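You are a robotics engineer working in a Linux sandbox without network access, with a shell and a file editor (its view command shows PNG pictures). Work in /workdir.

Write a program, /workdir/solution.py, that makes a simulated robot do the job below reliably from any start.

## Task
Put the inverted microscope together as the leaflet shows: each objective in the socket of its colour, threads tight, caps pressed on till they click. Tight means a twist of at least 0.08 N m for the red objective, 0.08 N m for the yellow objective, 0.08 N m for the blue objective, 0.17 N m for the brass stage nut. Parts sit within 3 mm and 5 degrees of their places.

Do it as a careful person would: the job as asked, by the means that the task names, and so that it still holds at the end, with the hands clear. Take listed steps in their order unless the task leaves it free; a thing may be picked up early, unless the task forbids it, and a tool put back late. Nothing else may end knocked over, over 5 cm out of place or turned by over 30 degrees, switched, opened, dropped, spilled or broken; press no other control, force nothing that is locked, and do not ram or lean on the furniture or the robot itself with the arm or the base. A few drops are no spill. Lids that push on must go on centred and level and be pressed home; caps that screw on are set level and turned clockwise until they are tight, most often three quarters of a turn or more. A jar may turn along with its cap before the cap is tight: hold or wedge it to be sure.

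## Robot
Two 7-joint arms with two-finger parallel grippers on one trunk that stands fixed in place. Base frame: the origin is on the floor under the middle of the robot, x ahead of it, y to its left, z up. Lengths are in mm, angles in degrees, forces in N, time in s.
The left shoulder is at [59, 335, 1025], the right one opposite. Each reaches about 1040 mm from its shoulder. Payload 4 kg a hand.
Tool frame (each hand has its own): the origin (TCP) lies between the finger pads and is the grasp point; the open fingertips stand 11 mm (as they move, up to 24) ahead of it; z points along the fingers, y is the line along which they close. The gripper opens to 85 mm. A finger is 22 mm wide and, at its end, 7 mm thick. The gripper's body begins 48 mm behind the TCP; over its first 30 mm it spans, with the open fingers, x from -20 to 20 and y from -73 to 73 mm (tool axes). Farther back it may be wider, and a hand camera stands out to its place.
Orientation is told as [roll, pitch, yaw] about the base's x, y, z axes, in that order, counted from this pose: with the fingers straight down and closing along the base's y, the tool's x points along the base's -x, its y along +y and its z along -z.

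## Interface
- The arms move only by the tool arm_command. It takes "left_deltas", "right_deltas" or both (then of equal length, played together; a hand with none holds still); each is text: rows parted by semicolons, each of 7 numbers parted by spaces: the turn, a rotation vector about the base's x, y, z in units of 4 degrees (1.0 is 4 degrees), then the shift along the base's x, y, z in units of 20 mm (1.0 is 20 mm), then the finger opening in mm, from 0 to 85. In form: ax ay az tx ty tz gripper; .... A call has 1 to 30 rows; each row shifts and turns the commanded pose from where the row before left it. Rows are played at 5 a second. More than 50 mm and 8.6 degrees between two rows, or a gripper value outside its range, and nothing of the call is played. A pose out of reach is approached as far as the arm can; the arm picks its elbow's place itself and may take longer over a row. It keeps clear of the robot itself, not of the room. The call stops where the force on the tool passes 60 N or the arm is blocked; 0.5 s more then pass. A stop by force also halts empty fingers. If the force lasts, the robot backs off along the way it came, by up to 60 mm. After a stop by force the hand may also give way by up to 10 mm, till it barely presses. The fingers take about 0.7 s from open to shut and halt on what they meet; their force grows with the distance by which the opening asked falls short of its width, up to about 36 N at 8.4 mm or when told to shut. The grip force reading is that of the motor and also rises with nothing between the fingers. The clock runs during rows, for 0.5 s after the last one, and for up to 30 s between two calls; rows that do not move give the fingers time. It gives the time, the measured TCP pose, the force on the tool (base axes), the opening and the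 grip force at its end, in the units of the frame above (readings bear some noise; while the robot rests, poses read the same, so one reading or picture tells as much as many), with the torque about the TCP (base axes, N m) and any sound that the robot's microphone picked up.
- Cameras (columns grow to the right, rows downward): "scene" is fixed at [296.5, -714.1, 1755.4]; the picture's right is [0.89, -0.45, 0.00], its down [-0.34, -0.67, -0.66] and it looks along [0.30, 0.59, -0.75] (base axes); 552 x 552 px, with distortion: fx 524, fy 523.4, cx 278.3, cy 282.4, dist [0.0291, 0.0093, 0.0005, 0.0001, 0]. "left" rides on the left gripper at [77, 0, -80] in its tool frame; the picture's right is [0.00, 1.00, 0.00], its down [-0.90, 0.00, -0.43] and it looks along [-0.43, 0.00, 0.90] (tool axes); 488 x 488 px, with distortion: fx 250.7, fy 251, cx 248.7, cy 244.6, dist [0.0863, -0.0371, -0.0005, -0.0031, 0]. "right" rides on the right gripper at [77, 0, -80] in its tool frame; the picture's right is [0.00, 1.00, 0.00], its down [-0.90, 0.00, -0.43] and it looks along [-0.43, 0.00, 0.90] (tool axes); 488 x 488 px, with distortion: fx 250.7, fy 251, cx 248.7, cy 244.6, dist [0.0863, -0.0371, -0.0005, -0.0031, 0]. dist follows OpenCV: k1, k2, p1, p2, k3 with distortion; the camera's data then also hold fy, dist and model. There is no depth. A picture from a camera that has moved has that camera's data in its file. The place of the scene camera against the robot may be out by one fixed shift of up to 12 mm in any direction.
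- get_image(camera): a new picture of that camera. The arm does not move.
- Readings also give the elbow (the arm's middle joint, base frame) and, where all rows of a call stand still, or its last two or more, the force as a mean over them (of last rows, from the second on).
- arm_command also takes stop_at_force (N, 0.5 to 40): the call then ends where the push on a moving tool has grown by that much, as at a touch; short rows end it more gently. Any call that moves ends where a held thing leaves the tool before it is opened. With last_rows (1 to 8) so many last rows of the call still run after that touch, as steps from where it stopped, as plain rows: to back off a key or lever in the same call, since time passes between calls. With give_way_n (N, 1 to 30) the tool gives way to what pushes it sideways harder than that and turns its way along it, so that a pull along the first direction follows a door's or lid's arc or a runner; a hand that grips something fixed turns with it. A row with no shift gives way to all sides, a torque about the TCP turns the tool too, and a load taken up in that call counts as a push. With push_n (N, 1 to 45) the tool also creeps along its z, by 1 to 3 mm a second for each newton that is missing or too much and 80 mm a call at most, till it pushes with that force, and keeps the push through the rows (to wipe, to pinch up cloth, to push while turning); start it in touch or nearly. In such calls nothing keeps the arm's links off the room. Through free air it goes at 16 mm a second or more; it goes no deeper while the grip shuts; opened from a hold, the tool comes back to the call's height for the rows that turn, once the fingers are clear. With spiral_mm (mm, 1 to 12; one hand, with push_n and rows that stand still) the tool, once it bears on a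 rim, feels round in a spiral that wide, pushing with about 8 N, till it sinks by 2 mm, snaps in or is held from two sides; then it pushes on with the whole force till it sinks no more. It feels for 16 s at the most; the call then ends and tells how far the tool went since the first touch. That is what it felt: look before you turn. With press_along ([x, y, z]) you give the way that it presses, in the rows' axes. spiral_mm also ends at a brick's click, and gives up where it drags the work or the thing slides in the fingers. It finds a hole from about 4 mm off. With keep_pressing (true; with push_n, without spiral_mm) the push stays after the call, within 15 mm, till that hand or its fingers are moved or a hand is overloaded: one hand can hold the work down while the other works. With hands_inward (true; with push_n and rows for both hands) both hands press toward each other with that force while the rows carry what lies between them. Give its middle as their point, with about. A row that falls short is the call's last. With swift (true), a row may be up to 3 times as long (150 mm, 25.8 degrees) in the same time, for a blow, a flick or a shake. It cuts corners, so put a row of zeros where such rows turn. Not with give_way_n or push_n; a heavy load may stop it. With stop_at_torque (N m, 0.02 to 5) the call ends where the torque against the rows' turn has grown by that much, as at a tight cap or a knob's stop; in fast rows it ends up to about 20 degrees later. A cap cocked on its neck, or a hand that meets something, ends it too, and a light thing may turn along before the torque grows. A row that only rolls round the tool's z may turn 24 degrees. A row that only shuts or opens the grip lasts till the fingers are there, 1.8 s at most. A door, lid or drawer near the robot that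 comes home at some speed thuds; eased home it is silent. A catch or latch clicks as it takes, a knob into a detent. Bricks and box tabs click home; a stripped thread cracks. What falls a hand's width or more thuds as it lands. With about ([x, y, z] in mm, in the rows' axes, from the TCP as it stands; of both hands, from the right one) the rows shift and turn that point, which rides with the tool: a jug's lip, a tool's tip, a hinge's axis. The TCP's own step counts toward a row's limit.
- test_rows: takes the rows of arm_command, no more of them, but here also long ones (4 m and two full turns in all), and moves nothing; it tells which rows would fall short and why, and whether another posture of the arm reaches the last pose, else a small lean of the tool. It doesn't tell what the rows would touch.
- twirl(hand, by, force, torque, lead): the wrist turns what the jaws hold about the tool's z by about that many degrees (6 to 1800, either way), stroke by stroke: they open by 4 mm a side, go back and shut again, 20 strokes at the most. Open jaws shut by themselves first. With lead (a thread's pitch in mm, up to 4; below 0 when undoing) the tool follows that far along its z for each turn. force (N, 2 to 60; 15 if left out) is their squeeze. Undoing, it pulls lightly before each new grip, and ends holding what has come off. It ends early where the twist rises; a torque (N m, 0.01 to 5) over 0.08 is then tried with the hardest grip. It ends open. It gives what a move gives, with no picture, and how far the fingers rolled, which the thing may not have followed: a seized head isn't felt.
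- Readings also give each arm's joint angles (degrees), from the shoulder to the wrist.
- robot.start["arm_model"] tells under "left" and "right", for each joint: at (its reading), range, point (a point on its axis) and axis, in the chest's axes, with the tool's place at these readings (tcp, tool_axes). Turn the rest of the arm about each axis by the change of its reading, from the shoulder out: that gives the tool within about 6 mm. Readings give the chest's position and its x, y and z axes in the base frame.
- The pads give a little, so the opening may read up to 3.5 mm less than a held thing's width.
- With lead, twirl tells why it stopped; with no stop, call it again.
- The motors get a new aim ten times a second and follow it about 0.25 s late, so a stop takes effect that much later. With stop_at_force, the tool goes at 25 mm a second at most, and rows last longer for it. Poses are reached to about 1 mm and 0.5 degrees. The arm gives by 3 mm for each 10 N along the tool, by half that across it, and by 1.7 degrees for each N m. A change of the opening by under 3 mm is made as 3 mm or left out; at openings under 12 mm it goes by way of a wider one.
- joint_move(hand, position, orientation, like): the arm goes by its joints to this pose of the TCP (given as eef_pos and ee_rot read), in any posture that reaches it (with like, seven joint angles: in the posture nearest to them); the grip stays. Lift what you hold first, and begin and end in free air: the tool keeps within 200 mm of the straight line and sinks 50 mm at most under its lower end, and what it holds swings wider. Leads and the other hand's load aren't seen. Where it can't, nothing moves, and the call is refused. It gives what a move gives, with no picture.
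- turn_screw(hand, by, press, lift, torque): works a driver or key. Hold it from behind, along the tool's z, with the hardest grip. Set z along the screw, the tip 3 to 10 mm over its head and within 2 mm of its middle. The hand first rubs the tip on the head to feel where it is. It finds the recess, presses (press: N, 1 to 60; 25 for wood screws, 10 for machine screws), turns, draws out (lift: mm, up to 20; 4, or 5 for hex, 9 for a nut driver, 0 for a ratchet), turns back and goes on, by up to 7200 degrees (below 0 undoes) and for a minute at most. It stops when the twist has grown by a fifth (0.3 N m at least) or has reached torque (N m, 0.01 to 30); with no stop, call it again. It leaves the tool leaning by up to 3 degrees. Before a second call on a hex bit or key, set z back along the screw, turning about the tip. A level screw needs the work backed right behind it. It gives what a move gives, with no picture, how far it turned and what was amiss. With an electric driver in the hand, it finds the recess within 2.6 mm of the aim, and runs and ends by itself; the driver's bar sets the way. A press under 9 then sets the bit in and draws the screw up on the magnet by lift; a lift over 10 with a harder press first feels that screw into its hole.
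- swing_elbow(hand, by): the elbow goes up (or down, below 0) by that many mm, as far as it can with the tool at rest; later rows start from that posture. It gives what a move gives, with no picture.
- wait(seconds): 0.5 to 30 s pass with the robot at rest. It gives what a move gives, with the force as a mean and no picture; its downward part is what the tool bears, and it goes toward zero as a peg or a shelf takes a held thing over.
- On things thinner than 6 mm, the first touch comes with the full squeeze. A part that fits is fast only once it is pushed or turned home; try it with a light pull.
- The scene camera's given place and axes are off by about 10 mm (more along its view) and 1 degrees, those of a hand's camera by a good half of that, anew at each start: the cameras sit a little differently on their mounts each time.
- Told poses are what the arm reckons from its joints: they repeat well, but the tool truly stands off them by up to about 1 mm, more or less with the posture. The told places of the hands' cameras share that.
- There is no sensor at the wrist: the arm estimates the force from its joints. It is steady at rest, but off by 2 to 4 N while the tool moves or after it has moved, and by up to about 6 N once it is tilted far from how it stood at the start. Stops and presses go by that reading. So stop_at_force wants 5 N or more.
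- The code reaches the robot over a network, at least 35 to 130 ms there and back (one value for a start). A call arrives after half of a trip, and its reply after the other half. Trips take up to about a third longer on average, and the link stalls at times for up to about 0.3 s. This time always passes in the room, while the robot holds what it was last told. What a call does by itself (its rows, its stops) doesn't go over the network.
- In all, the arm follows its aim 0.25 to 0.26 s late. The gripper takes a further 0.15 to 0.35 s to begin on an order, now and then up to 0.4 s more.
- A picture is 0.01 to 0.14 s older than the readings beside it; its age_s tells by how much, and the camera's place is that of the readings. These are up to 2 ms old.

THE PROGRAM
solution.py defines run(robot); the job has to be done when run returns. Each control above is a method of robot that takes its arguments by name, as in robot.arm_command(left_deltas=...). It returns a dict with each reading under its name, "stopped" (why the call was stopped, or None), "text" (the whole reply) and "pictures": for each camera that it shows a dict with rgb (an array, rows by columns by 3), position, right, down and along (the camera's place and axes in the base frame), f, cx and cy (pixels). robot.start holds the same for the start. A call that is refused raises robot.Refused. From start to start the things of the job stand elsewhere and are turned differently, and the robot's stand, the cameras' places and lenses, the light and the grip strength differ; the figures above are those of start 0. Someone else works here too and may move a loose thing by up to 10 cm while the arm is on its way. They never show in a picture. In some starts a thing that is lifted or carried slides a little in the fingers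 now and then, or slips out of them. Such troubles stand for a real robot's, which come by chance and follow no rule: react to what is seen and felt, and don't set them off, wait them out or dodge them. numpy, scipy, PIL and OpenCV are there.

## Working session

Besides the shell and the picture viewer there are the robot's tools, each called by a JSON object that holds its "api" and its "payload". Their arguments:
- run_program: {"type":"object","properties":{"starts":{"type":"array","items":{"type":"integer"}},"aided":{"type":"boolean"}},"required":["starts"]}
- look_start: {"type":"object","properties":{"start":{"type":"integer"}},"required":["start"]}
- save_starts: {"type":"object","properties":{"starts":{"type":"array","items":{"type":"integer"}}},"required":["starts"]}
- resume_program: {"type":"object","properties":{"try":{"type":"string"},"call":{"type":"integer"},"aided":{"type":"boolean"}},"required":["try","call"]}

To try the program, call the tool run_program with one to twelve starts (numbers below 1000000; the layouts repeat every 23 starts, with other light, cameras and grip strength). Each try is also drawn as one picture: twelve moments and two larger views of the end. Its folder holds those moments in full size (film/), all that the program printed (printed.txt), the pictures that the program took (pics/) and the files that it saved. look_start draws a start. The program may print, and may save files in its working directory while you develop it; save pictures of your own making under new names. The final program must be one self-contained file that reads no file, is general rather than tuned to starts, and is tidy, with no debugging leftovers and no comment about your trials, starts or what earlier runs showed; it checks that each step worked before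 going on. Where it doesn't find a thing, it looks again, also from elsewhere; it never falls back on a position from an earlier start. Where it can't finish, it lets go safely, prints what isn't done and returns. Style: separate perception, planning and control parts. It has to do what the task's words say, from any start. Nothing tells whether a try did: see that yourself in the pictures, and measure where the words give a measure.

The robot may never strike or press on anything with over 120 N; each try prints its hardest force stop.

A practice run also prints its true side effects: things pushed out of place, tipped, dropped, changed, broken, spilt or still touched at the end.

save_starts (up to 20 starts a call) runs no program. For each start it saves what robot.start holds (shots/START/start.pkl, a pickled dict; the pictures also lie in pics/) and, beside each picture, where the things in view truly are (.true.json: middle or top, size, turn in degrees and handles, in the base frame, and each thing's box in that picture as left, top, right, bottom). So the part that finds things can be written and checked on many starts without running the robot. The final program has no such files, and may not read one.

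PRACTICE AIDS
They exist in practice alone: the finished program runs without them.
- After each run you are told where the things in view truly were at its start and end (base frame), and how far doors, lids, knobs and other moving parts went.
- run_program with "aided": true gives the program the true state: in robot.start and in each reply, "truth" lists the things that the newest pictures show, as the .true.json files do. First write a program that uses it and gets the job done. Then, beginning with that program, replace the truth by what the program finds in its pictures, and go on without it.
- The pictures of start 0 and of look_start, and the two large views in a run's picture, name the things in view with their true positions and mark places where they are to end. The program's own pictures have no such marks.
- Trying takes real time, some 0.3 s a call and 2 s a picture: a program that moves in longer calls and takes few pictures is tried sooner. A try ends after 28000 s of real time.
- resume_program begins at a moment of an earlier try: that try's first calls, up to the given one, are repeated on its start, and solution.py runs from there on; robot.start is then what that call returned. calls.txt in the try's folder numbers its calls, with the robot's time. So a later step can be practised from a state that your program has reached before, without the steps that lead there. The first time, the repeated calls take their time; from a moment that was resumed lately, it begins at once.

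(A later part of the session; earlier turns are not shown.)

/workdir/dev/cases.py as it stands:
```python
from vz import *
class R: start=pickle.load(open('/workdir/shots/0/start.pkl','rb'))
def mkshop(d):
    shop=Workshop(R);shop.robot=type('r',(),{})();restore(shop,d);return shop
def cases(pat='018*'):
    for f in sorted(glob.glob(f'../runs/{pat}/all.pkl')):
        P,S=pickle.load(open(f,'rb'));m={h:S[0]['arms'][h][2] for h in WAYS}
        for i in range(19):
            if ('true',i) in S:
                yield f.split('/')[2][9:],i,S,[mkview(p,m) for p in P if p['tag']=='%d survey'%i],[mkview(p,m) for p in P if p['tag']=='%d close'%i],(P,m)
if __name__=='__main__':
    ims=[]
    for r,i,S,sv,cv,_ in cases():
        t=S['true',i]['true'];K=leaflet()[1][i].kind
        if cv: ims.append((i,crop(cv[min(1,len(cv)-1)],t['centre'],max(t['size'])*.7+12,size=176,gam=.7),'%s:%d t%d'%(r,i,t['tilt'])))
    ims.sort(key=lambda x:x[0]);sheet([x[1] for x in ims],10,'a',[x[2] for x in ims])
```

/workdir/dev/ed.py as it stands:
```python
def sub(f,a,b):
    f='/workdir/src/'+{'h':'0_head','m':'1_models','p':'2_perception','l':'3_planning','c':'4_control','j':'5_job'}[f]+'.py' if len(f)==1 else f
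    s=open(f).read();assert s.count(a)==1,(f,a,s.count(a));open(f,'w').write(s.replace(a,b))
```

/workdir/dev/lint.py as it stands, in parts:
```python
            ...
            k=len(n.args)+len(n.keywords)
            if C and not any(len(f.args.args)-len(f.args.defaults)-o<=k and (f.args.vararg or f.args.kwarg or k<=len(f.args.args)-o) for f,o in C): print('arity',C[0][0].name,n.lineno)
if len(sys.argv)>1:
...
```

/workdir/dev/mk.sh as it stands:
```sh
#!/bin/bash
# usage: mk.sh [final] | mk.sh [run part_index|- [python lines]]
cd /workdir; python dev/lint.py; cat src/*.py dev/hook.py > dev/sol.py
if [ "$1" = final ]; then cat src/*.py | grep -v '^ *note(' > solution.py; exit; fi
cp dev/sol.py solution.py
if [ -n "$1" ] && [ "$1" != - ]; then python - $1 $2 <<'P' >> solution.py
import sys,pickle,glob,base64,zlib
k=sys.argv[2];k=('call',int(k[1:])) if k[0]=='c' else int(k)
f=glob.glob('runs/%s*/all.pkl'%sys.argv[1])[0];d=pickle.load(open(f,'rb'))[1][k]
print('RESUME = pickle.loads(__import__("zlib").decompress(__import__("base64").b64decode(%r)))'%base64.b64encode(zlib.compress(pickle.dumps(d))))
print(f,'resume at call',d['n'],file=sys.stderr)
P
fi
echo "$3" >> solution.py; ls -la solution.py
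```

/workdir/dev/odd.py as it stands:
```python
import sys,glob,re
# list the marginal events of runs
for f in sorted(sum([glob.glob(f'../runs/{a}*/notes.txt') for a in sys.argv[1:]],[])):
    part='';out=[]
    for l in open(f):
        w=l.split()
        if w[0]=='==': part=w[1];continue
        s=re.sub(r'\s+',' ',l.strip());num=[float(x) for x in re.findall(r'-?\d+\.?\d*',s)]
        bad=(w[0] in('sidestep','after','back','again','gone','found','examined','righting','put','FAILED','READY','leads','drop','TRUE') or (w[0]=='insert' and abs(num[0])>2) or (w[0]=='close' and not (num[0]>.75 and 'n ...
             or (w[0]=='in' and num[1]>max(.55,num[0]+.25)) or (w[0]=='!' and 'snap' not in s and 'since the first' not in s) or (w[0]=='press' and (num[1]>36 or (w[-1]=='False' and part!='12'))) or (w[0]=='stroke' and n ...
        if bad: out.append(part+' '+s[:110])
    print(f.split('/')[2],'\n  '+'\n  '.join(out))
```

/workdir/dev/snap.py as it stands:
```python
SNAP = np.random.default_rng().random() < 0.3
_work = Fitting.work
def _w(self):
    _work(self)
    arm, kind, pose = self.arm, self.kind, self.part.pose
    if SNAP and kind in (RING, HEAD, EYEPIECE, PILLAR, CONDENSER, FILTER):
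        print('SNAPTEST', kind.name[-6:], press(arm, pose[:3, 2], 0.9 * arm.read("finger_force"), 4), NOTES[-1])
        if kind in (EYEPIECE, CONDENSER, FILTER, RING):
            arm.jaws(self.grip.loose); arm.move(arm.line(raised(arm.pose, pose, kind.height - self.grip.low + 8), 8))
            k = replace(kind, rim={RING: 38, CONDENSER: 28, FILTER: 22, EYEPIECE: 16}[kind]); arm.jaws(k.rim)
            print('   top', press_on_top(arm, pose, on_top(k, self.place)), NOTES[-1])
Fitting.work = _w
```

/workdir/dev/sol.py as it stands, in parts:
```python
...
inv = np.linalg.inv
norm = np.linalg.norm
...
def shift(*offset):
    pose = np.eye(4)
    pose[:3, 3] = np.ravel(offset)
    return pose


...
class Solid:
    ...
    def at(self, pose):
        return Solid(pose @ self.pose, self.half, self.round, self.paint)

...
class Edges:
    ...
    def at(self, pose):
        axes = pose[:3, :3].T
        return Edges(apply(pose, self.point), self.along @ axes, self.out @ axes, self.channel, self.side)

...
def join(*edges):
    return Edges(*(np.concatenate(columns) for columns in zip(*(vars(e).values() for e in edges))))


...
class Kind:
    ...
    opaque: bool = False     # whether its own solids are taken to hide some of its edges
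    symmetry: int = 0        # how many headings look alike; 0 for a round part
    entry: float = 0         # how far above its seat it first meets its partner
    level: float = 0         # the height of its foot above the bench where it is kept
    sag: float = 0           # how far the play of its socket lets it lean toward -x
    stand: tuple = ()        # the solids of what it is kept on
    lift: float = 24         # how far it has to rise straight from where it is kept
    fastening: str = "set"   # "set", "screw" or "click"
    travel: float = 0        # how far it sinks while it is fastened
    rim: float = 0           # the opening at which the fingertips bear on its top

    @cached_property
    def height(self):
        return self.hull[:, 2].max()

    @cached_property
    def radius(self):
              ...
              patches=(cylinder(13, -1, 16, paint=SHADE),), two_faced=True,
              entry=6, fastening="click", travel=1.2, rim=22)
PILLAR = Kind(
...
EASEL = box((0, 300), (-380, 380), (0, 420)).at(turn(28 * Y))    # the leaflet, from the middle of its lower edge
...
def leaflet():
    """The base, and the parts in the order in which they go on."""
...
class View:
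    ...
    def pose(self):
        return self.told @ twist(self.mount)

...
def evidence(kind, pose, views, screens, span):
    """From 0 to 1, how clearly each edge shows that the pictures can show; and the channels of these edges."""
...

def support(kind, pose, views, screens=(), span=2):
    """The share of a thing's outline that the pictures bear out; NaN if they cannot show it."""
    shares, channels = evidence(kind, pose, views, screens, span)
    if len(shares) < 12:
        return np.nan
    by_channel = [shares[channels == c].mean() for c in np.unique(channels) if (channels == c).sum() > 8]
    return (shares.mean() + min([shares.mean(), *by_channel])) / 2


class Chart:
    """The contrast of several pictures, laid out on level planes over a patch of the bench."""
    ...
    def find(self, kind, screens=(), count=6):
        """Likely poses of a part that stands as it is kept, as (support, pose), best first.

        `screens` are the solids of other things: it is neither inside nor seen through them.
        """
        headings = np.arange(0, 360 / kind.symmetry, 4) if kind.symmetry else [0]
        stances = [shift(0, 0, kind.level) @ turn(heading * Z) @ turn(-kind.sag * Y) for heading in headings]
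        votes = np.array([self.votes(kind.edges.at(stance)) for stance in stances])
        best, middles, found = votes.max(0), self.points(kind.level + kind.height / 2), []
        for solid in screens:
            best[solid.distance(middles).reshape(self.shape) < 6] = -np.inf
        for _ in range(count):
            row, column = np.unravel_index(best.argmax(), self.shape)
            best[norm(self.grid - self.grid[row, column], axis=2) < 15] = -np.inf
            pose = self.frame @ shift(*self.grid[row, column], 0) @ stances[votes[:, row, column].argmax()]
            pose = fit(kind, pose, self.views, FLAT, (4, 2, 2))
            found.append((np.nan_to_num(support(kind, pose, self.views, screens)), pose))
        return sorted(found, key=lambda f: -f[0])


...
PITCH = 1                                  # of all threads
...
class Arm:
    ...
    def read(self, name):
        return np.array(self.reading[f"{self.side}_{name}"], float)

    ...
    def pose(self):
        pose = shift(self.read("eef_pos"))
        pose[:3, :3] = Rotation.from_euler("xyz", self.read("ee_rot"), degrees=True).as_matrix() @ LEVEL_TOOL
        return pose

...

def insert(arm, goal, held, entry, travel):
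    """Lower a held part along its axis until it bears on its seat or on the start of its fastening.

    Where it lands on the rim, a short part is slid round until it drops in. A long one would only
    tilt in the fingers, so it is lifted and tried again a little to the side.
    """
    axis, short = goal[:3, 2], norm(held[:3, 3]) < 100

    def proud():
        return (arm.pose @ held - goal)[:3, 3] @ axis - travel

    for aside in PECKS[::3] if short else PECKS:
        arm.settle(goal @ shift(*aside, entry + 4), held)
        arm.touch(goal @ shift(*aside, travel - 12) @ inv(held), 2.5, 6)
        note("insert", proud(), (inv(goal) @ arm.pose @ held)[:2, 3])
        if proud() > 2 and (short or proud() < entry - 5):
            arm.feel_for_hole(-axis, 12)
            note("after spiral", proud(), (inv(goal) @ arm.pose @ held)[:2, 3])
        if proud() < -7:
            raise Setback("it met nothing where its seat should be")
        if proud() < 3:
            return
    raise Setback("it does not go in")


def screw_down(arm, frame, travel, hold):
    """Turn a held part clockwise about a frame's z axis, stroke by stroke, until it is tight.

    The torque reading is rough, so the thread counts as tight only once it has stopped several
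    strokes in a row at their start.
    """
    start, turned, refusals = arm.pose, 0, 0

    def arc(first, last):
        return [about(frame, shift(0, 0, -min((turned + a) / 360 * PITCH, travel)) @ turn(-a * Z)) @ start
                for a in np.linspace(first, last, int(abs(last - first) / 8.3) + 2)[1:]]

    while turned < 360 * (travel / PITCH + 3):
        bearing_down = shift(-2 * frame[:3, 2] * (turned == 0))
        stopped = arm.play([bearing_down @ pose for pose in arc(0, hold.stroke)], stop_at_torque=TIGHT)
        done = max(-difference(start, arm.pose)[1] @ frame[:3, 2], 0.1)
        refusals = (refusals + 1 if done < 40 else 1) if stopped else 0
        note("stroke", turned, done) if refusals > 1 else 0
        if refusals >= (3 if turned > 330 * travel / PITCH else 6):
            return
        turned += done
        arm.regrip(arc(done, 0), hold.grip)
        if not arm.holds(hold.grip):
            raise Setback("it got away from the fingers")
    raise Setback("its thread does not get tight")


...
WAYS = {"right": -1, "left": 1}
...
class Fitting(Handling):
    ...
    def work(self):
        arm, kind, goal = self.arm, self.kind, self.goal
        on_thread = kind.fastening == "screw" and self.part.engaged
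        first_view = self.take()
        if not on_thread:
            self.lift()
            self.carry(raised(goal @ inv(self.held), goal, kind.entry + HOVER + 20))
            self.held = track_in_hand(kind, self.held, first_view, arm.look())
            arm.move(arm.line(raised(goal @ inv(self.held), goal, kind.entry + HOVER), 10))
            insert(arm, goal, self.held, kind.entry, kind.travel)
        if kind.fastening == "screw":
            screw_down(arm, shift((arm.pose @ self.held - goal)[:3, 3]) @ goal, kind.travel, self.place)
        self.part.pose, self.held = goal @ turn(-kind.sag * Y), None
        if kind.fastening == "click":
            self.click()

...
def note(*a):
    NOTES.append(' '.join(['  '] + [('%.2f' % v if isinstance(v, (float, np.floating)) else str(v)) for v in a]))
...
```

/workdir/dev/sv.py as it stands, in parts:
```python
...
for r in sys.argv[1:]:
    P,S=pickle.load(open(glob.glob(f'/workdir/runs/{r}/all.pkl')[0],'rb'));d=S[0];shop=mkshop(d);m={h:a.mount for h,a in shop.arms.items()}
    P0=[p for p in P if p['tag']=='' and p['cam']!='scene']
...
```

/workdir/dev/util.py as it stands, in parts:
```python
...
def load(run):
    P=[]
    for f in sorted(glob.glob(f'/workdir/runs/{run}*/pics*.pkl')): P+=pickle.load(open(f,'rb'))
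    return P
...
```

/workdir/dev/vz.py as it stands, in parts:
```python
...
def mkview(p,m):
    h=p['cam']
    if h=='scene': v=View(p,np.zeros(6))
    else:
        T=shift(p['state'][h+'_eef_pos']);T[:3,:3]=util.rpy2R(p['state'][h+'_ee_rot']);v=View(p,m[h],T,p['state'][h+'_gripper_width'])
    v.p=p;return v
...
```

```bash
cd /workdir/dev && sed -i "s/if C and not any/if C and C[0][0].name!='at' and not any/" lint.py; python odd.py 026 | cut -c1-260; grep -A14 '== 8' ../runs/026_start48/notes.txt | cut -c1-200;  grep -A60 '== 16' ../runs/026_start50/notes.txt | cut -c1-170 | head -60
```

```text
026_start46 
  2 stroke 1071.83 35.63
  6 in hand 0.17 0.63 [-0.14 0. 1.87] [ 0. -0.43 -0. ]
  7 insert 4.60 [ 0.21 -0.46]
  7 after spiral -0.89 [-0.15 1.23]
  10 in hand 0.23 1.00 [0.43 0. 2.01] [-0. 0.5 0. ]
  15 insert 48.34 [0.93 0.24]
  15 insert 48.38 [ 1.53 -0.17]
  15 insert 48.51 [0.99 0.61]
  18 ! 616 {'stopped in row 1 (right hand)': 'the held thing left the tool; the commanded pose is now the measured 
  18 back out the right arm was stopped: stopped in row 1 (right hand): the held thing left the tool; the commanded
  18 found lamp house 1.00 [ 610.94 -428.2 899.99]
  18 examined lamp house 5 0.76 [ 611.13 -428.58 900. ] 0.00
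026_start47 
   found red cap 0.84 [ 567.47 -161.7 900. ]
  5 stroke 2156.73 33.50
  7 insert 4.59 [-0.3 -0.17]
  7 after spiral -0.97 [-1.49 0.53]
  8 in hand 0.67 0.93 [-0.29 0. 0.91] [ 0. -0.42 -0. ]
  11 close look 0.00 [ 586.83 -219.65 900. ] [ 0.75 -0.3 ]
  11 back out it is no longer where it was
  11 found eyepiece 1.00 [ 645.21 -266.33 900.02]
  11 examined eyepiece 5 0.62 [ 645.38 -266.06 900. ] 0.00
  11 TRUE tilt 0 err [-0.6 -0.1 -0.1]
  13 press -3.22 19.67 False
  13 ! 549 {'stopped in row 3 (right hand)': 'the held thing left the tool; the commanded pose is now the measured 
  14 in hand 0.51 0.86 [ 0.88 0. -1.44] [-0. 3.19 -0. ]
  14 insert 2.13 [0.72 0.66]
  14 after spiral 1.88 [-2.89 -5.01]
  18 in hand 0.47 0.78 [-0.07 0. 0.55] [-0. -0.15 0. ]
026_start48 
   found blue dish ring 0.85 [602.61 639.1 899.97]
   found red cap 0.84 [589.65 -98.05 899.97]
  7 insert 3.90 [-0.29 0.36]
  7 after spiral -0.98 [-2.21 -0.87]
  8 back out there is no clear way for the left hand
  8 gone lamp pillar [682.49 617.58 903.97]
  8 found lamp pillar 0.99 [788.97 49.7 904. ]
  8 found pink culture dish 0.96 [708.91 521.83 899.99]
  8 examined lamp pillar 5 0.59 [789.72 51.13 905.4 ] 0.53
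  8 TRUE tilt 1 err [-0.6 0.7 0.4]
  8 examined pink culture dish 5 0.80 [708.92 521.61 900. ] 0.00
  8 TRUE tilt 0 err [-0.1 0.6 0.5]
  8 in hand 0.52 0.78 [0.34 0. 0.97] [-0. 2.29 0. ]
026_start49 
  1 in hand 0.59 1.00 [-0.18 0. 0.79] [-0. -0.65 -0. ]
  3 stroke 1057.90 31.02
  6 stroke 1755.44 35.50
  6 stroke 1790.94 40.00
  13 insert 3.19 [0.9 0.16]
  13 after spiral 0.21 [0.93 0.03]
  14 insert 4.24 [0.26 0.26]
  14 after spiral 1.14 [ 2.65 -5.12]
026_start50 
   found blue dish ring 0.82 [606.49 592.67 900. ]
   found red objective 0.81 [485.02 373.65 906.5 ]
  1 in hand 0.21 1.00 [-0.05 0. 1.92] [-0. -0.17 -0. ]
  2 in hand 0.62 0.98 [0.47 0. 0.98] [0. 0.63 0. ]
  4 in hand 0.46 0.92 [0.16 0. 3.28] [-0. 0.95 0. ]
  5 insert 2.90 [0.77 0.77]
  5 after spiral 2.58 [0.89 0.62]
  9 insert 8.36 [-1.3 -1.21]
  9 after spiral 0.28 [-0.06 -1.21]
  12 in hand 0.73 1.00 [0.03 0. 0.69] [ 0. 0.12 -0. ]
  13 press -5.48 21.60 False
  14 ! 515 {'stopped in row 1 (right hand)': 'the held thing left the tool; the commanded pose is now the measured 
  15 insert 46.44 [-0.57 -0.05]
  16 ! 567 {'heard': 'thud', 'stopped in row 9 (left hand)': 'the held thing left the tool; the commanded pose is n
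  16 back out the left arm was stopped: stopped in row 9 (left hand): the held thing left the tool; the commanded p
  16 leads (0.65, [763.0, -107.0, 916.0]) (0.26, [458.0, 138.0, 916.0]) (0.06, [785.0, -14.0, 964.0]) (0.07, [702.0
  16 examined condenser 5 0.61 [ 762.32 -106.57 916.34] 78.04
  16 TRUE tilt 77 err [-0.6 -0. 0.1]
  16 righting right 49.60 18.02 1.53 78.00 [ 564.81 -137.72 900. ] 0.00
  16 put down [-0.66 -0.23 -0.59]
  16 examined condenser 5 0.79 [ 564.26 -136.43 900. ] 0.00
  16 TRUE tilt 0 err [-0.7 -0.4 0. ]
  16 back out the fingers did not close on it
  16 found condenser 0.83 [ 524.91 -216.43 899.99]
  16 examined condenser 5 0.83 [ 525.49 -216.25 900. ] 0.00
  16 TRUE tilt 0 err [-0.5 -0.2 0. ]
  17 ! 695 {'heard': 'thud', 'stopped in row 30 (left hand)': 'the held thing left the tool; the commanded pose is 
  17 back out the left arm was stopped: stopped in row 30 (left hand): the held thing left the tool; the commanded 
  17 found green filter 1.00 [596.83 -78.81 900.01]
  17 examined green filter 5 0.73 [596.47 -78.71 900. ] 0.00
  17 TRUE tilt 0 err [-0.5 -0.7 0.5]
026_start51 
  4 sidestep [ 0. 16. 2.]
  8 in hand 0.61 0.96 [-0.95 0. 1.91] [-0. -1.15 -0. ]
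  13 insert 3.20 [ 0.89 -0.16]
  13 after spiral 0.50 [0.91 0.51]
  14 insert 2.70 [ 0.81 -0.54]
  14 after spiral 0.08 [-2.21 -1.09]
026_start52 
  3 in hand 0.63 1.00 [0.15 0. 0.46] [ 0. -0.12 0. ]
== 8 pink culture dish call 337 t 1023.5
   step at call 337
   plan left 5.00 -18.90 -18.65 0 7.25 20.31
   back out  there is no clear way for the left hand
   easel 80.31 [-7.5  0. ] 8
   gone lamp pillar [682.49 617.58 903.97]
   found lamp pillar 0.99 [788.97  49.7  904.  ]
   found pink culture dish 0.96 [708.91 521.83 899.99]
   trace lamp pillar 362
   examined lamp pillar 5 0.59 [789.72  51.13 905.4 ] 0.53
     TRUE tilt 1 err [-0.6  0.7  0.4]
     exam 372
   trace pink culture dish 372
   examined pink culture dish 5 0.80 [708.92 521.61 900.  ] 0.00
     TRUE tilt 0 err [-0.1  0.6  0.5]
== 16 condenser call 555 t 1381.2
   step at call 555
   plan left 35.00 -24.12 -24.64 0 4.31 22.61
   close look 1.00 [ 786.72 -114.84  900.02] [3.12 2.13]
   width 49.90 35.6
      ! 567 {'heard': 'thud', 'stopped in row 9 (left hand)': 'the held thing left the tool; the commanded pose is now the measured one'}
   back out  the left arm was stopped: stopped in row 9 (left hand): the held thing left the tool; the commanded pose is now the measured one
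   easel 61.00 [-82.5   0. ] -7
   trace condenser 597
   leads (0.65, [763.0, -107.0, 916.0]) (0.26, [458.0, 138.0, 916.0]) (0.06, [785.0, -14.0, 964.0]) (0.07, [702.0, 85.0, 1031.0]) (0.25, [497.0, 115.0, 1063.0]) (-0.05, [
   examined condenser 5 0.61 [ 762.32 -106.57  916.34] 78.04
     TRUE tilt 77 err [-0.6 -0.   0.1]
     exam 607
   step at call 607
   righting right 49.60 18.02 1.53 78.00 [ 564.81 -137.72  900.  ] 0.00
   width 49.90 35.9
   put down [-0.66 -0.23 -0.59]
   examined condenser 5 0.79 [ 564.26 -136.43  900.  ] 0.00
     TRUE tilt 0 err [-0.7 -0.4  0. ]
     exam 626
   step at call 626
   plan left 20.00 -42.92 -24.53 0 4.00 17.44
   close look 1.00 [ 566.88 -135.76  900.  ] [2.62 0.67]
   width 37.20 0.0
   back out  the fingers did not close on it
   easel 62.15 [-85.   0.] -7
   found condenser 0.83 [ 524.91 -216.43  899.99]
   trace condenser 653
   examined condenser 5 0.83 [ 525.49 -216.25  900.  ] 0.00
     TRUE tilt 0 err [-0.5 -0.2  0. ]
     exam 664
   step at call 664
   plan left 20.00 -48.61 -24.54 0 4.05 17.44
   close look 0.97 [ 528.38 -215.95  900.  ] [2.89 0.3 ]
   width 49.50 35.9
   in hand 0.96 0.99 [-0.07  0.   -0.05] [0.   0.12 0.  ]
   insert 0.45 [-0.5  -0.43]
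   inspect 0.73 [0.41 0.02 0.  ]
   TRUTH [ 29.3   0.6 233. ] tilt 1 yaw 118.00 err [2.2 0.4 0.1]
== 17 green filter call 683 t 1678.1
   step at call 683
   plan left 30.00 -44.18 -24.57 0 4.17 30.10
   close look 1.00 [ 622.36 -297.72  900.01] [4.05 0.42]
   width 31.70 35.8
      ! 695 {'heard': 'thud', 'stopped in row 30 (left hand)': 'the held thing left the tool; the commanded pose is now the measured one'}
   back out  the left arm was stopped: stopped in row 30 (left hand): the held thing left the tool; the commanded pose is now the measured one
   easel 62.47 [-85.   0.] -8
   found green filter 1.00 [596.83 -78.81 900.01]
   trace green filter 716
   examined green filter 5 0.73 [596.47 -78.71 900.  ] 0.00
     TRUE tilt 0 err [-0.5 -0.7  0.5]
     exam 727
   step at call 727
   plan left 20.00 -34.08 -24.50 0 4.14 26.77
   close look 1.00 [599.64 -77.51 900.  ] [3.17 1.19]
   width 31.90 35.5
   in hand 0.95 1.00 [0.23 0.   0.19] [-0.    0.76 -0.  ]
   insert 0.49 [-0.22 -1.23]
   inspect 1.00 [ 1.1  -0.7   0.01]
   TRUTH [ 30.2  -0.5 264. ] tilt 1 yaw -52.00 err [ 2.   0.7 -0.4]
```

```bash
cd /workdir/dev && python - <<'E'
import glob,re
for f in sorted(glob.glob('../runs/02[126]*/notes.txt')):
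    S=open(f).read().split('\n== ')
    o=[]
    for s in S:
        if s[:2] in('13','14'):
            o.append(' '.join(re.sub(r'\s+',' ',l).replace('after spiral','sp').replace('insert','i').replace('press','p').replace('False','F').replace('True','T').replace('width','w') for l in s.split('\n') if re.match(r' +(insert|after|press|top)',l)))
    print(f[17:19],' ||'.join(o)[:230])
E
cat > s7.py <<'E'
from cases import *
r=sys.argv[1];K=leaflet()[1][int(sys.argv[2])].kind
P,S=pickle.load(open(glob.glob(f'/workdir/runs/{r}/all.pkl')[0],'rb'));d=S[0];shop=mkshop(d);m={h:a.mount for h,a in shop.arms.items()}
P0=[p for p in P if p['tag']=='' and p['cam']!='scene'];groups=[list(g) for _,g in itertools.groupby(P0,lambda p:p['cam'])]
V={'right':[mkview(p,m) for p in groups[1][-4:]],'left':[mkview(p,m) for p in groups[2][:4]]}
sc=[*shop.base.solids,EASEL.at(shop.easel)]
for side in WAYS:
    for sh,q in Chart(V[side],shop.base.pose@shift(10,340*WAYS[side],0),(260,270)).find(K,sc)[:3]: print(side,round(sh,2),q[:3,3],len(evidence(K,q,V[side],sc,2)[0]),len(K.edges))
E
python s7.py 026_start48 15
```

```text
12  i -0.10 [-0.15 0.37]  p -1.56 13.07 T || i -0.01 [ 0.7 -0.74]  p -3.88 26.28 T
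14  i 2.93 [ 0.83 -0.19]  sp 1.09 [-2.34 0.13]  p -1.64 20.67 T || i 2.50 [-0.27 0.9 ]  sp 0.66 [ 0.96 -2.62]  p -3.17 23.70 T
18  i -0.28 [-0.12 0.24]  p -2.01 18.48 T || i 0.56 [ 0.35 -0.18]  p -0.70 23.38 F  top 1.66  p -2.77 18.75 T
19  i -0.42 [ 0.28 -0.5 ]  p -0.89 20.01 F  top 0.76  p -2.23 21.92 T || i 0.13 [ 0.65 -0.42]  p -0.59 20.66 F  top 1.10  p -3.45 31.66 T
4/ 
5/ 
9/ 
26  i 1.76 [1.23 0.31]  p -1.77 20.87 T || i 3.59 [ 0.81 -0.9 ]  sp 1.11 [ 1.93 -6.89]  p -1.75 18.51 T
27  i 0.23 [0.35 0.24]  p -0.64 19.74 F || i -0.14 [ 0.11 -0.45]  p -1.62 19.03 T
28  i 0.54 [0.39 0.27]  p -2.12 21.82 T || i 0.09 [0.3 0.64]  p -1.65 22.73 T
30  i 0.61 [0.56 0.1 ]  p -1.61 19.59 T || i 0.48 [ 0.47 -0.68]  p -4.25 19.57 F  top 2.08  p -3.78 27.35 T
32  i 0.19 [-0.05 -0.18]  p -1.77 20.43 T || i 3.14 [0.73 0.02]  sp -0.55 [ 3.28 -1.83]  p -0.63 17.45 T
33  i 2.07 [0.21 0.16]  sp -1.75 [-1.19 -4.41]  p -1.49 18.87 T || i 0.60 [-0.33 0.12]  p -3.17 20.26 F  top -1.47  p -3.65 31.02 T
39  i 0.74 [ 0.39 -0.24]  p -1.77 23.40 F  top 3.05  p -7.13 54.57 F  top 2.63  p -4.68 54.31 F  top 2.72  p -2.61 21.48 T || i 1.13 [ 0.62 -0.48]  p -2.17 24.74 T
46  i 0.73 [0.51 0.67]  p -1.43 18.91 T || i 0.22 [0.35 0.25]  p -1.09 14.13 T
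47  i -0.05 [0.27 0.03]  p -3.22 19.67 F  top 1.56  p -3.30 28.27 T || i 2.13 [0.72 0.66]  sp 1.88 [-2.89 -5.01]  p -3.25 20.61 T
48  i -0.22 [-0.06 -0.28]  p -1.71 27.61 T || i -0.09 [ 0.57 -0.13]  p -1.79 20.26 T
49  i 3.19 [0.9 0.16]  sp 0.21 [0.93 0.03]  p -1.48 20.47 T || i 4.24 [0.26 0.26]  sp 1.14 [ 2.65 -5.12]  p -1.95 19.22 T
50  i 0.41 [0.35 0.23]  p -5.48 21.60 F  top 1.64  p -2.70 24.89 T || i 0.45 [ 0.28 -0.43]  p -2.27 22.78 T
51  i 3.20 [ 0.89 -0.16]  sp 0.50 [0.91 0.51]  p -2.04 23.48 T || i 2.70 [ 0.81 -0.54]  sp 0.08 [-2.21 -1.09]  p -1.29 14.64 T
52  i 0.43 [-0.12 0.45]  p -5.14 26.03 T || i -0.11 [ 0.63 -0.25]  p -1.52 20.98 T
right 0.99 [788.89  49.68 903.97] 157 121
right 0.99 [788.91  49.47 903.97] 157 121
right 0.62 [788.46  55.38 903.98] 170 121
left 1.0 [683.49 616.63 903.97] 20 121
left 0.34 [765.06 553.61 903.98] 81 121
left 0.33 [792.53 564.17 903.98] 117 121
```

```bash
cd /workdir/dev && PYTHONPATH=. python - <<'E'
from ed import *
sub('p','''def support(kind, pose, views, screens=(), span=2):
    """The share of a thing's outline that the pictures bear out; NaN if they cannot show it."""
    shares, channels = evidence(kind, pose, views, screens, span)
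    if len(shares) < 12:''','''def support(kind, pose, views, screens=(), span=2, least=12):
    """The share of a thing's outline that the pictures bear out; NaN if they cannot show the least number of edges."""
    shares, channels = evidence(kind, pose, views, screens, span)
    if len(shares) < least:''')
sub('p','support(kind, pose, self.views, screens)), pose))','support(kind, pose, self.views, screens, least=len(kind.edges) / 2)), pose))')
E
python - <<'E'
import glob,re
for f in sorted(glob.glob('../runs/02[26]*/notes.txt')):
    S=open(f).read().split('\n== ')
    print(f[17:19],' | '.join(' '.join('%d+%d'%(float(a),float(b)) for a,b in re.findall(r'stroke (\S+) (\S+)',s)) for s in S if 'stroke' in s))
E
awk '/^== 6/,/^== 7/' ../runs/026_start49/log.txt | grep torque | sed -E "s/ q \[.*\] / /; s/\{'stop_at_torque': 0.23\}//" | cut -c1-230 | tail -14
```

```text
26 1082+3 1086+23 | 1074+8 1082+8 | 1077+7 1084+7 | 1633+18 2174+11 2186+13 | 2169+12 2181+13
27 480+6 1146+2 1148+4 | 936+30 1060+29 1090+10 | 1093+6 1099+8 | 661+28 2333+21 2462+1 2464+18 | 2094+4 2170+13 2183+3
28 1078+6 1084+11 | 1086+4 1091+6 | 1095+14 1109+14 | 2159+21 2180+1 | 2166+10 2176+12
30 1088+3 1091+10 | 1082+7 1090+1 | 1072+7 1079+7 | 1285+11 2163+3 2166+1 | 1594+9 1769+23 2169+2 2172+8
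32 1081+8 1089+7 | 1069+11 1080+11 | 1084+3 1131+6 1138+4 | 2155+1 2156+2 | 2166+7 2173+7
33 1083+4 1088+7 | 1081+14 1096+15 | 1069+27 1096+5 | 2150+5 2155+6 | 1858+32 2191+7 2199+13
39 1067+24 1091+1 | 1063+16 1079+7 | 1080+16 1096+15 | 481+27 2158+27 2185+0 | 231+17 2163+34 2198+5
46 1088+4 1093+6 | 878+14 1056+15 1071+35 | 1092+19 1111+3 | 2224+1 2225+20 | 2263+0 2264+2
47 1080+26 1107+5 | 1082+14 1096+10 | 1081+5 1086+11 | 2156+33 2373+4 2378+2 | 2168+19 2187+1
48 1084+10 1094+17 | 1079+1 1081+7 | 1081+1 1082+3 | 2167+5 2172+4 | 2172+15 2187+14
49 313+12 1001+26 1072+3 1076+7 | 139+4 485+23 1053+17 1070+7 | 1057+31 1088+7 | 2178+8 2187+15 | 426+10 437+25 1225+14 1239+4 1755+35 1790+40 1908+30 2019+23 2193+4 2197+3
50 1282+7 1289+6 | 1075+7 1082+5 | 1086+6 1093+12 | 2151+7 2159+6 | 2167+12 2179+14
51 1082+24 1107+8 | 1099+5 1105+28 | 1079+14 1094+9 | 2156+10 2166+7 | 2174+18 2193+2
52 1081+3 1085+4 | 1081+17 1099+2 | 1082+6 1089+3 | 2241+14 2360+19 2380+16 | 2163+0 2164+1
424 1126.9 l 9  [701.6,101.0,1066.7] [0.2,15.0,174.0] F [-2.4,0.7,0.9] T [-0.19,-0.57,0.09] w 23.9 30.0 {'stopped': 'stopped in row 4 (left hand): the torque grew by the amount asked; the commanded pose is now the measured one','s
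426 1132.1 l 9  [702.1,102.3,1067.1] [0.2,15.0,158.0] F [-0.2,-1.1,0.5] T [0.12,-0.27,0.06] w 24.8 29.7 {'stopped': 'stopped in row 6 (left hand): the torque grew by the amount asked; the commanded pose is now the measured one','s
428 1137.2 l 9  [702.2,102.5,1067.1] [0.2,15.3,153.5] F [-1.2,-0.1,0.0] T [0.0,-0.3,0.03] w 24.4 29.4 {'stopped': 'stopped in row 7 (left hand): the torque grew by the amount asked; the commanded pose is now the measured one','sto
430 1143.3 l 9  [703.7,104.2,1066.7] [0.0,15.4,123.2] F [-1.6,-3.5,0.6] T [0.09,-0.3,0.07] w 24.4 29.5 
432 1148.4 l 9  [701.8,100.2,1066.7] [0.1,15.0,-173.6] F [-0.3,0.8,-0.2] T [-0.03,-0.22,-0.25] w 24.8 29.9 {'stopped': 'stopped in row 3 (left hand): the torque grew by the amount asked; the commanded pose is now the measured one'
434 1152.8 l 9  [702.1,101.8,1066.7] [0.2,15.0,163.5] F [-1.1,-0.1,0.0] T [-0.26,-0.31,0.06] w 24.8 29.9 {'stopped': 'stopped in row 5 (left hand): the torque grew by the amount asked; the commanded pose is now the measured one','
436 1158.8 l 9  [704.0,103.7,1066.4] [0.0,15.2,123.1] F [-5.3,-1.2,0.5] T [0.07,-0.64,0.28] w 24.8 29.5 
438 1163.9 l 9  [702.0,100.4,1066.2] [0.0,15.2,-177.9] F [-2.0,0.7,1.5] T [-0.09,-0.3,-0.04] w 24.4 29.8 {'stopped': 'stopped in row 3 (left hand): the torque grew by the amount asked; the commanded pose is now the measured one','
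440 1168.3 l 9  [702.1,101.2,1065.9] [0.2,15.2,170.3] F [-1.5,0.5,1.8] T [-0.16,-0.37,0.09] w 24.8 29.4 {'stopped': 'stopped in row 5 (left hand): the torque grew by the amount asked; the commanded pose is now the measured one','s
442 1174.9 l 9  [704.0,103.8,1066.2] [0.2,15.3,123.3] F [-0.1,-3.7,0.9] T [-0.16,-0.19,-0.05] w 24.8 30.3 
444 1181.8 l 9  [703.9,103.8,1066.1] [0.3,15.3,123.7] F [-2.3,-3.5,0.3] T [0.0,-0.31,0.23] w 24.4 29.4 
446 1187.0 l 9  [702.4,100.4,1066.2] [0.1,15.2,-176.6] F [-0.5,0.1,0.7] T [0.03,-0.37,-0.13] w 23.9 29.0 {'stopped': 'stopped in row 3 (left hand): the torque grew by the amount asked; the commanded pose is now the measured one','
448 1190.7 l 9  [702.9,100.2,1066.3] [0.2,15.2,-170.8] F [0.2,-0.5,1.3] T [-0.02,-0.3,-0.19] w 23.9 29.5 {'stopped': 'stopped in row 2 (left hand): the torque grew by the amount asked; the commanded pose is now the measured one','
450 1194.0 l 9  [701.7,99.9,1065.6] [0.3,15.2,-169.8] F [-0.7,0.5,0.5] T [-0.14,-0.4,-0.16] w 23.9 30.2 {'stopped': 'stopped in row 2 (left hand): the torque grew by the amount asked; the commanded pose is now the measured one','s
```

```bash
cd /workdir/dev && PYTHONPATH=. python - <<'E'
from ed import *
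sub('c','(3 if turned > 330 * travel / PITCH else 6)','(3 if turned > 360 * travel / PITCH else 7)')
sub('c','''    The torque reading is rough, so the thread counts as tight only once it has stopped several
    strokes in a row at their start.''','''    The torque reading is rough, so the thread counts as tight only once it has stopped several
    strokes in a row at their start; many, if the hand has not yet gone through all its turns.''')
sub('c','def insert(arm, goal, held, entry, travel):','def insert(arm, goal, held, kind):')
sub('c','''    axis, short = goal[:3, 2], norm(held[:3, 3]) < 100
''','''    axis, short, entry, travel = goal[:3, 2], norm(held[:3, 3]) < 100, kind.entry, kind.travel
''')
sub('c','inv(held), 2.5, 6)\n        note("insert"','inv(held), 2.5, 6 + kind.drag)\n        note("insert"')
sub('j','insert(arm, goal, self.held, kind.entry, kind.travel)','insert(arm, goal, self.held, kind)')
sub('m','''    travel: float = 0 ''','''    drag: float = 0          # the force that it takes to slide it up to its fastening, in N
    travel: float = 0 ''')
sub('m','entry=6, fastening="click", travel=1.2, rim=22)','entry=6, fastening="click", drag=6, travel=1.2, rim=22)')
sub('snap.py','SNAP = np.random.default_rng().random() < 0.3\n','')
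sub('snap.py','if SNAP and','if norm(np.array(self.shop.robot.start["left_eef_pos"]) - [461.8, 582.9, 1182.2]) < 1 and')
E
./mk.sh - - "$(cat snap.py)"; python s7.py 026_start48 15; python sv.py 026_start48 026_start50 026_start47 021_start18 021_start4| sed -E "s/'(red cap|grey eyecup|lamp house) err [0-9]{2,3}.[0-9]',?//g"
```

```text
-rw-r--r-- 1 agent agent 108361 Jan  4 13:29 solution.py
right 0.99 [788.89  49.68 903.97] 157 121
right 0.99 [788.91  49.47 903.97] 157 121
right 0.62 [788.46  55.38 903.98] 170 121
left 0.34 [765.06 553.61 903.98] 81 121
left 0.33 [792.53 564.17 903.98] 117 121
left 0.26 [696.05 353.64 903.97] 160 121
026_start48 ['pink culture dish 1.00', 'blue dish ring 0.85'] [ ]
026_start50 ['pink culture dish 0.94', 'blue dish ring 0.82'] ['brass stage nut err 3.2', 'blue dish ring err 2.5',   ]
026_start47 ['pink culture dish 1.00', 'blue dish ring 0.85'] [  ]
021_start18 ['pink culture dish 0.97', 'blue dish ring 0.91', 'lamp pillar 0.79'] ['lamp pillar err 2.8']
021_start4 ['pink culture dish 1.00', 'blue dish ring 0.87', 'binocular head 0.78'] ['binocular head err 3.6', 'eyepiece err 2.8',  'grey eyecup err 3.5',  ]
```

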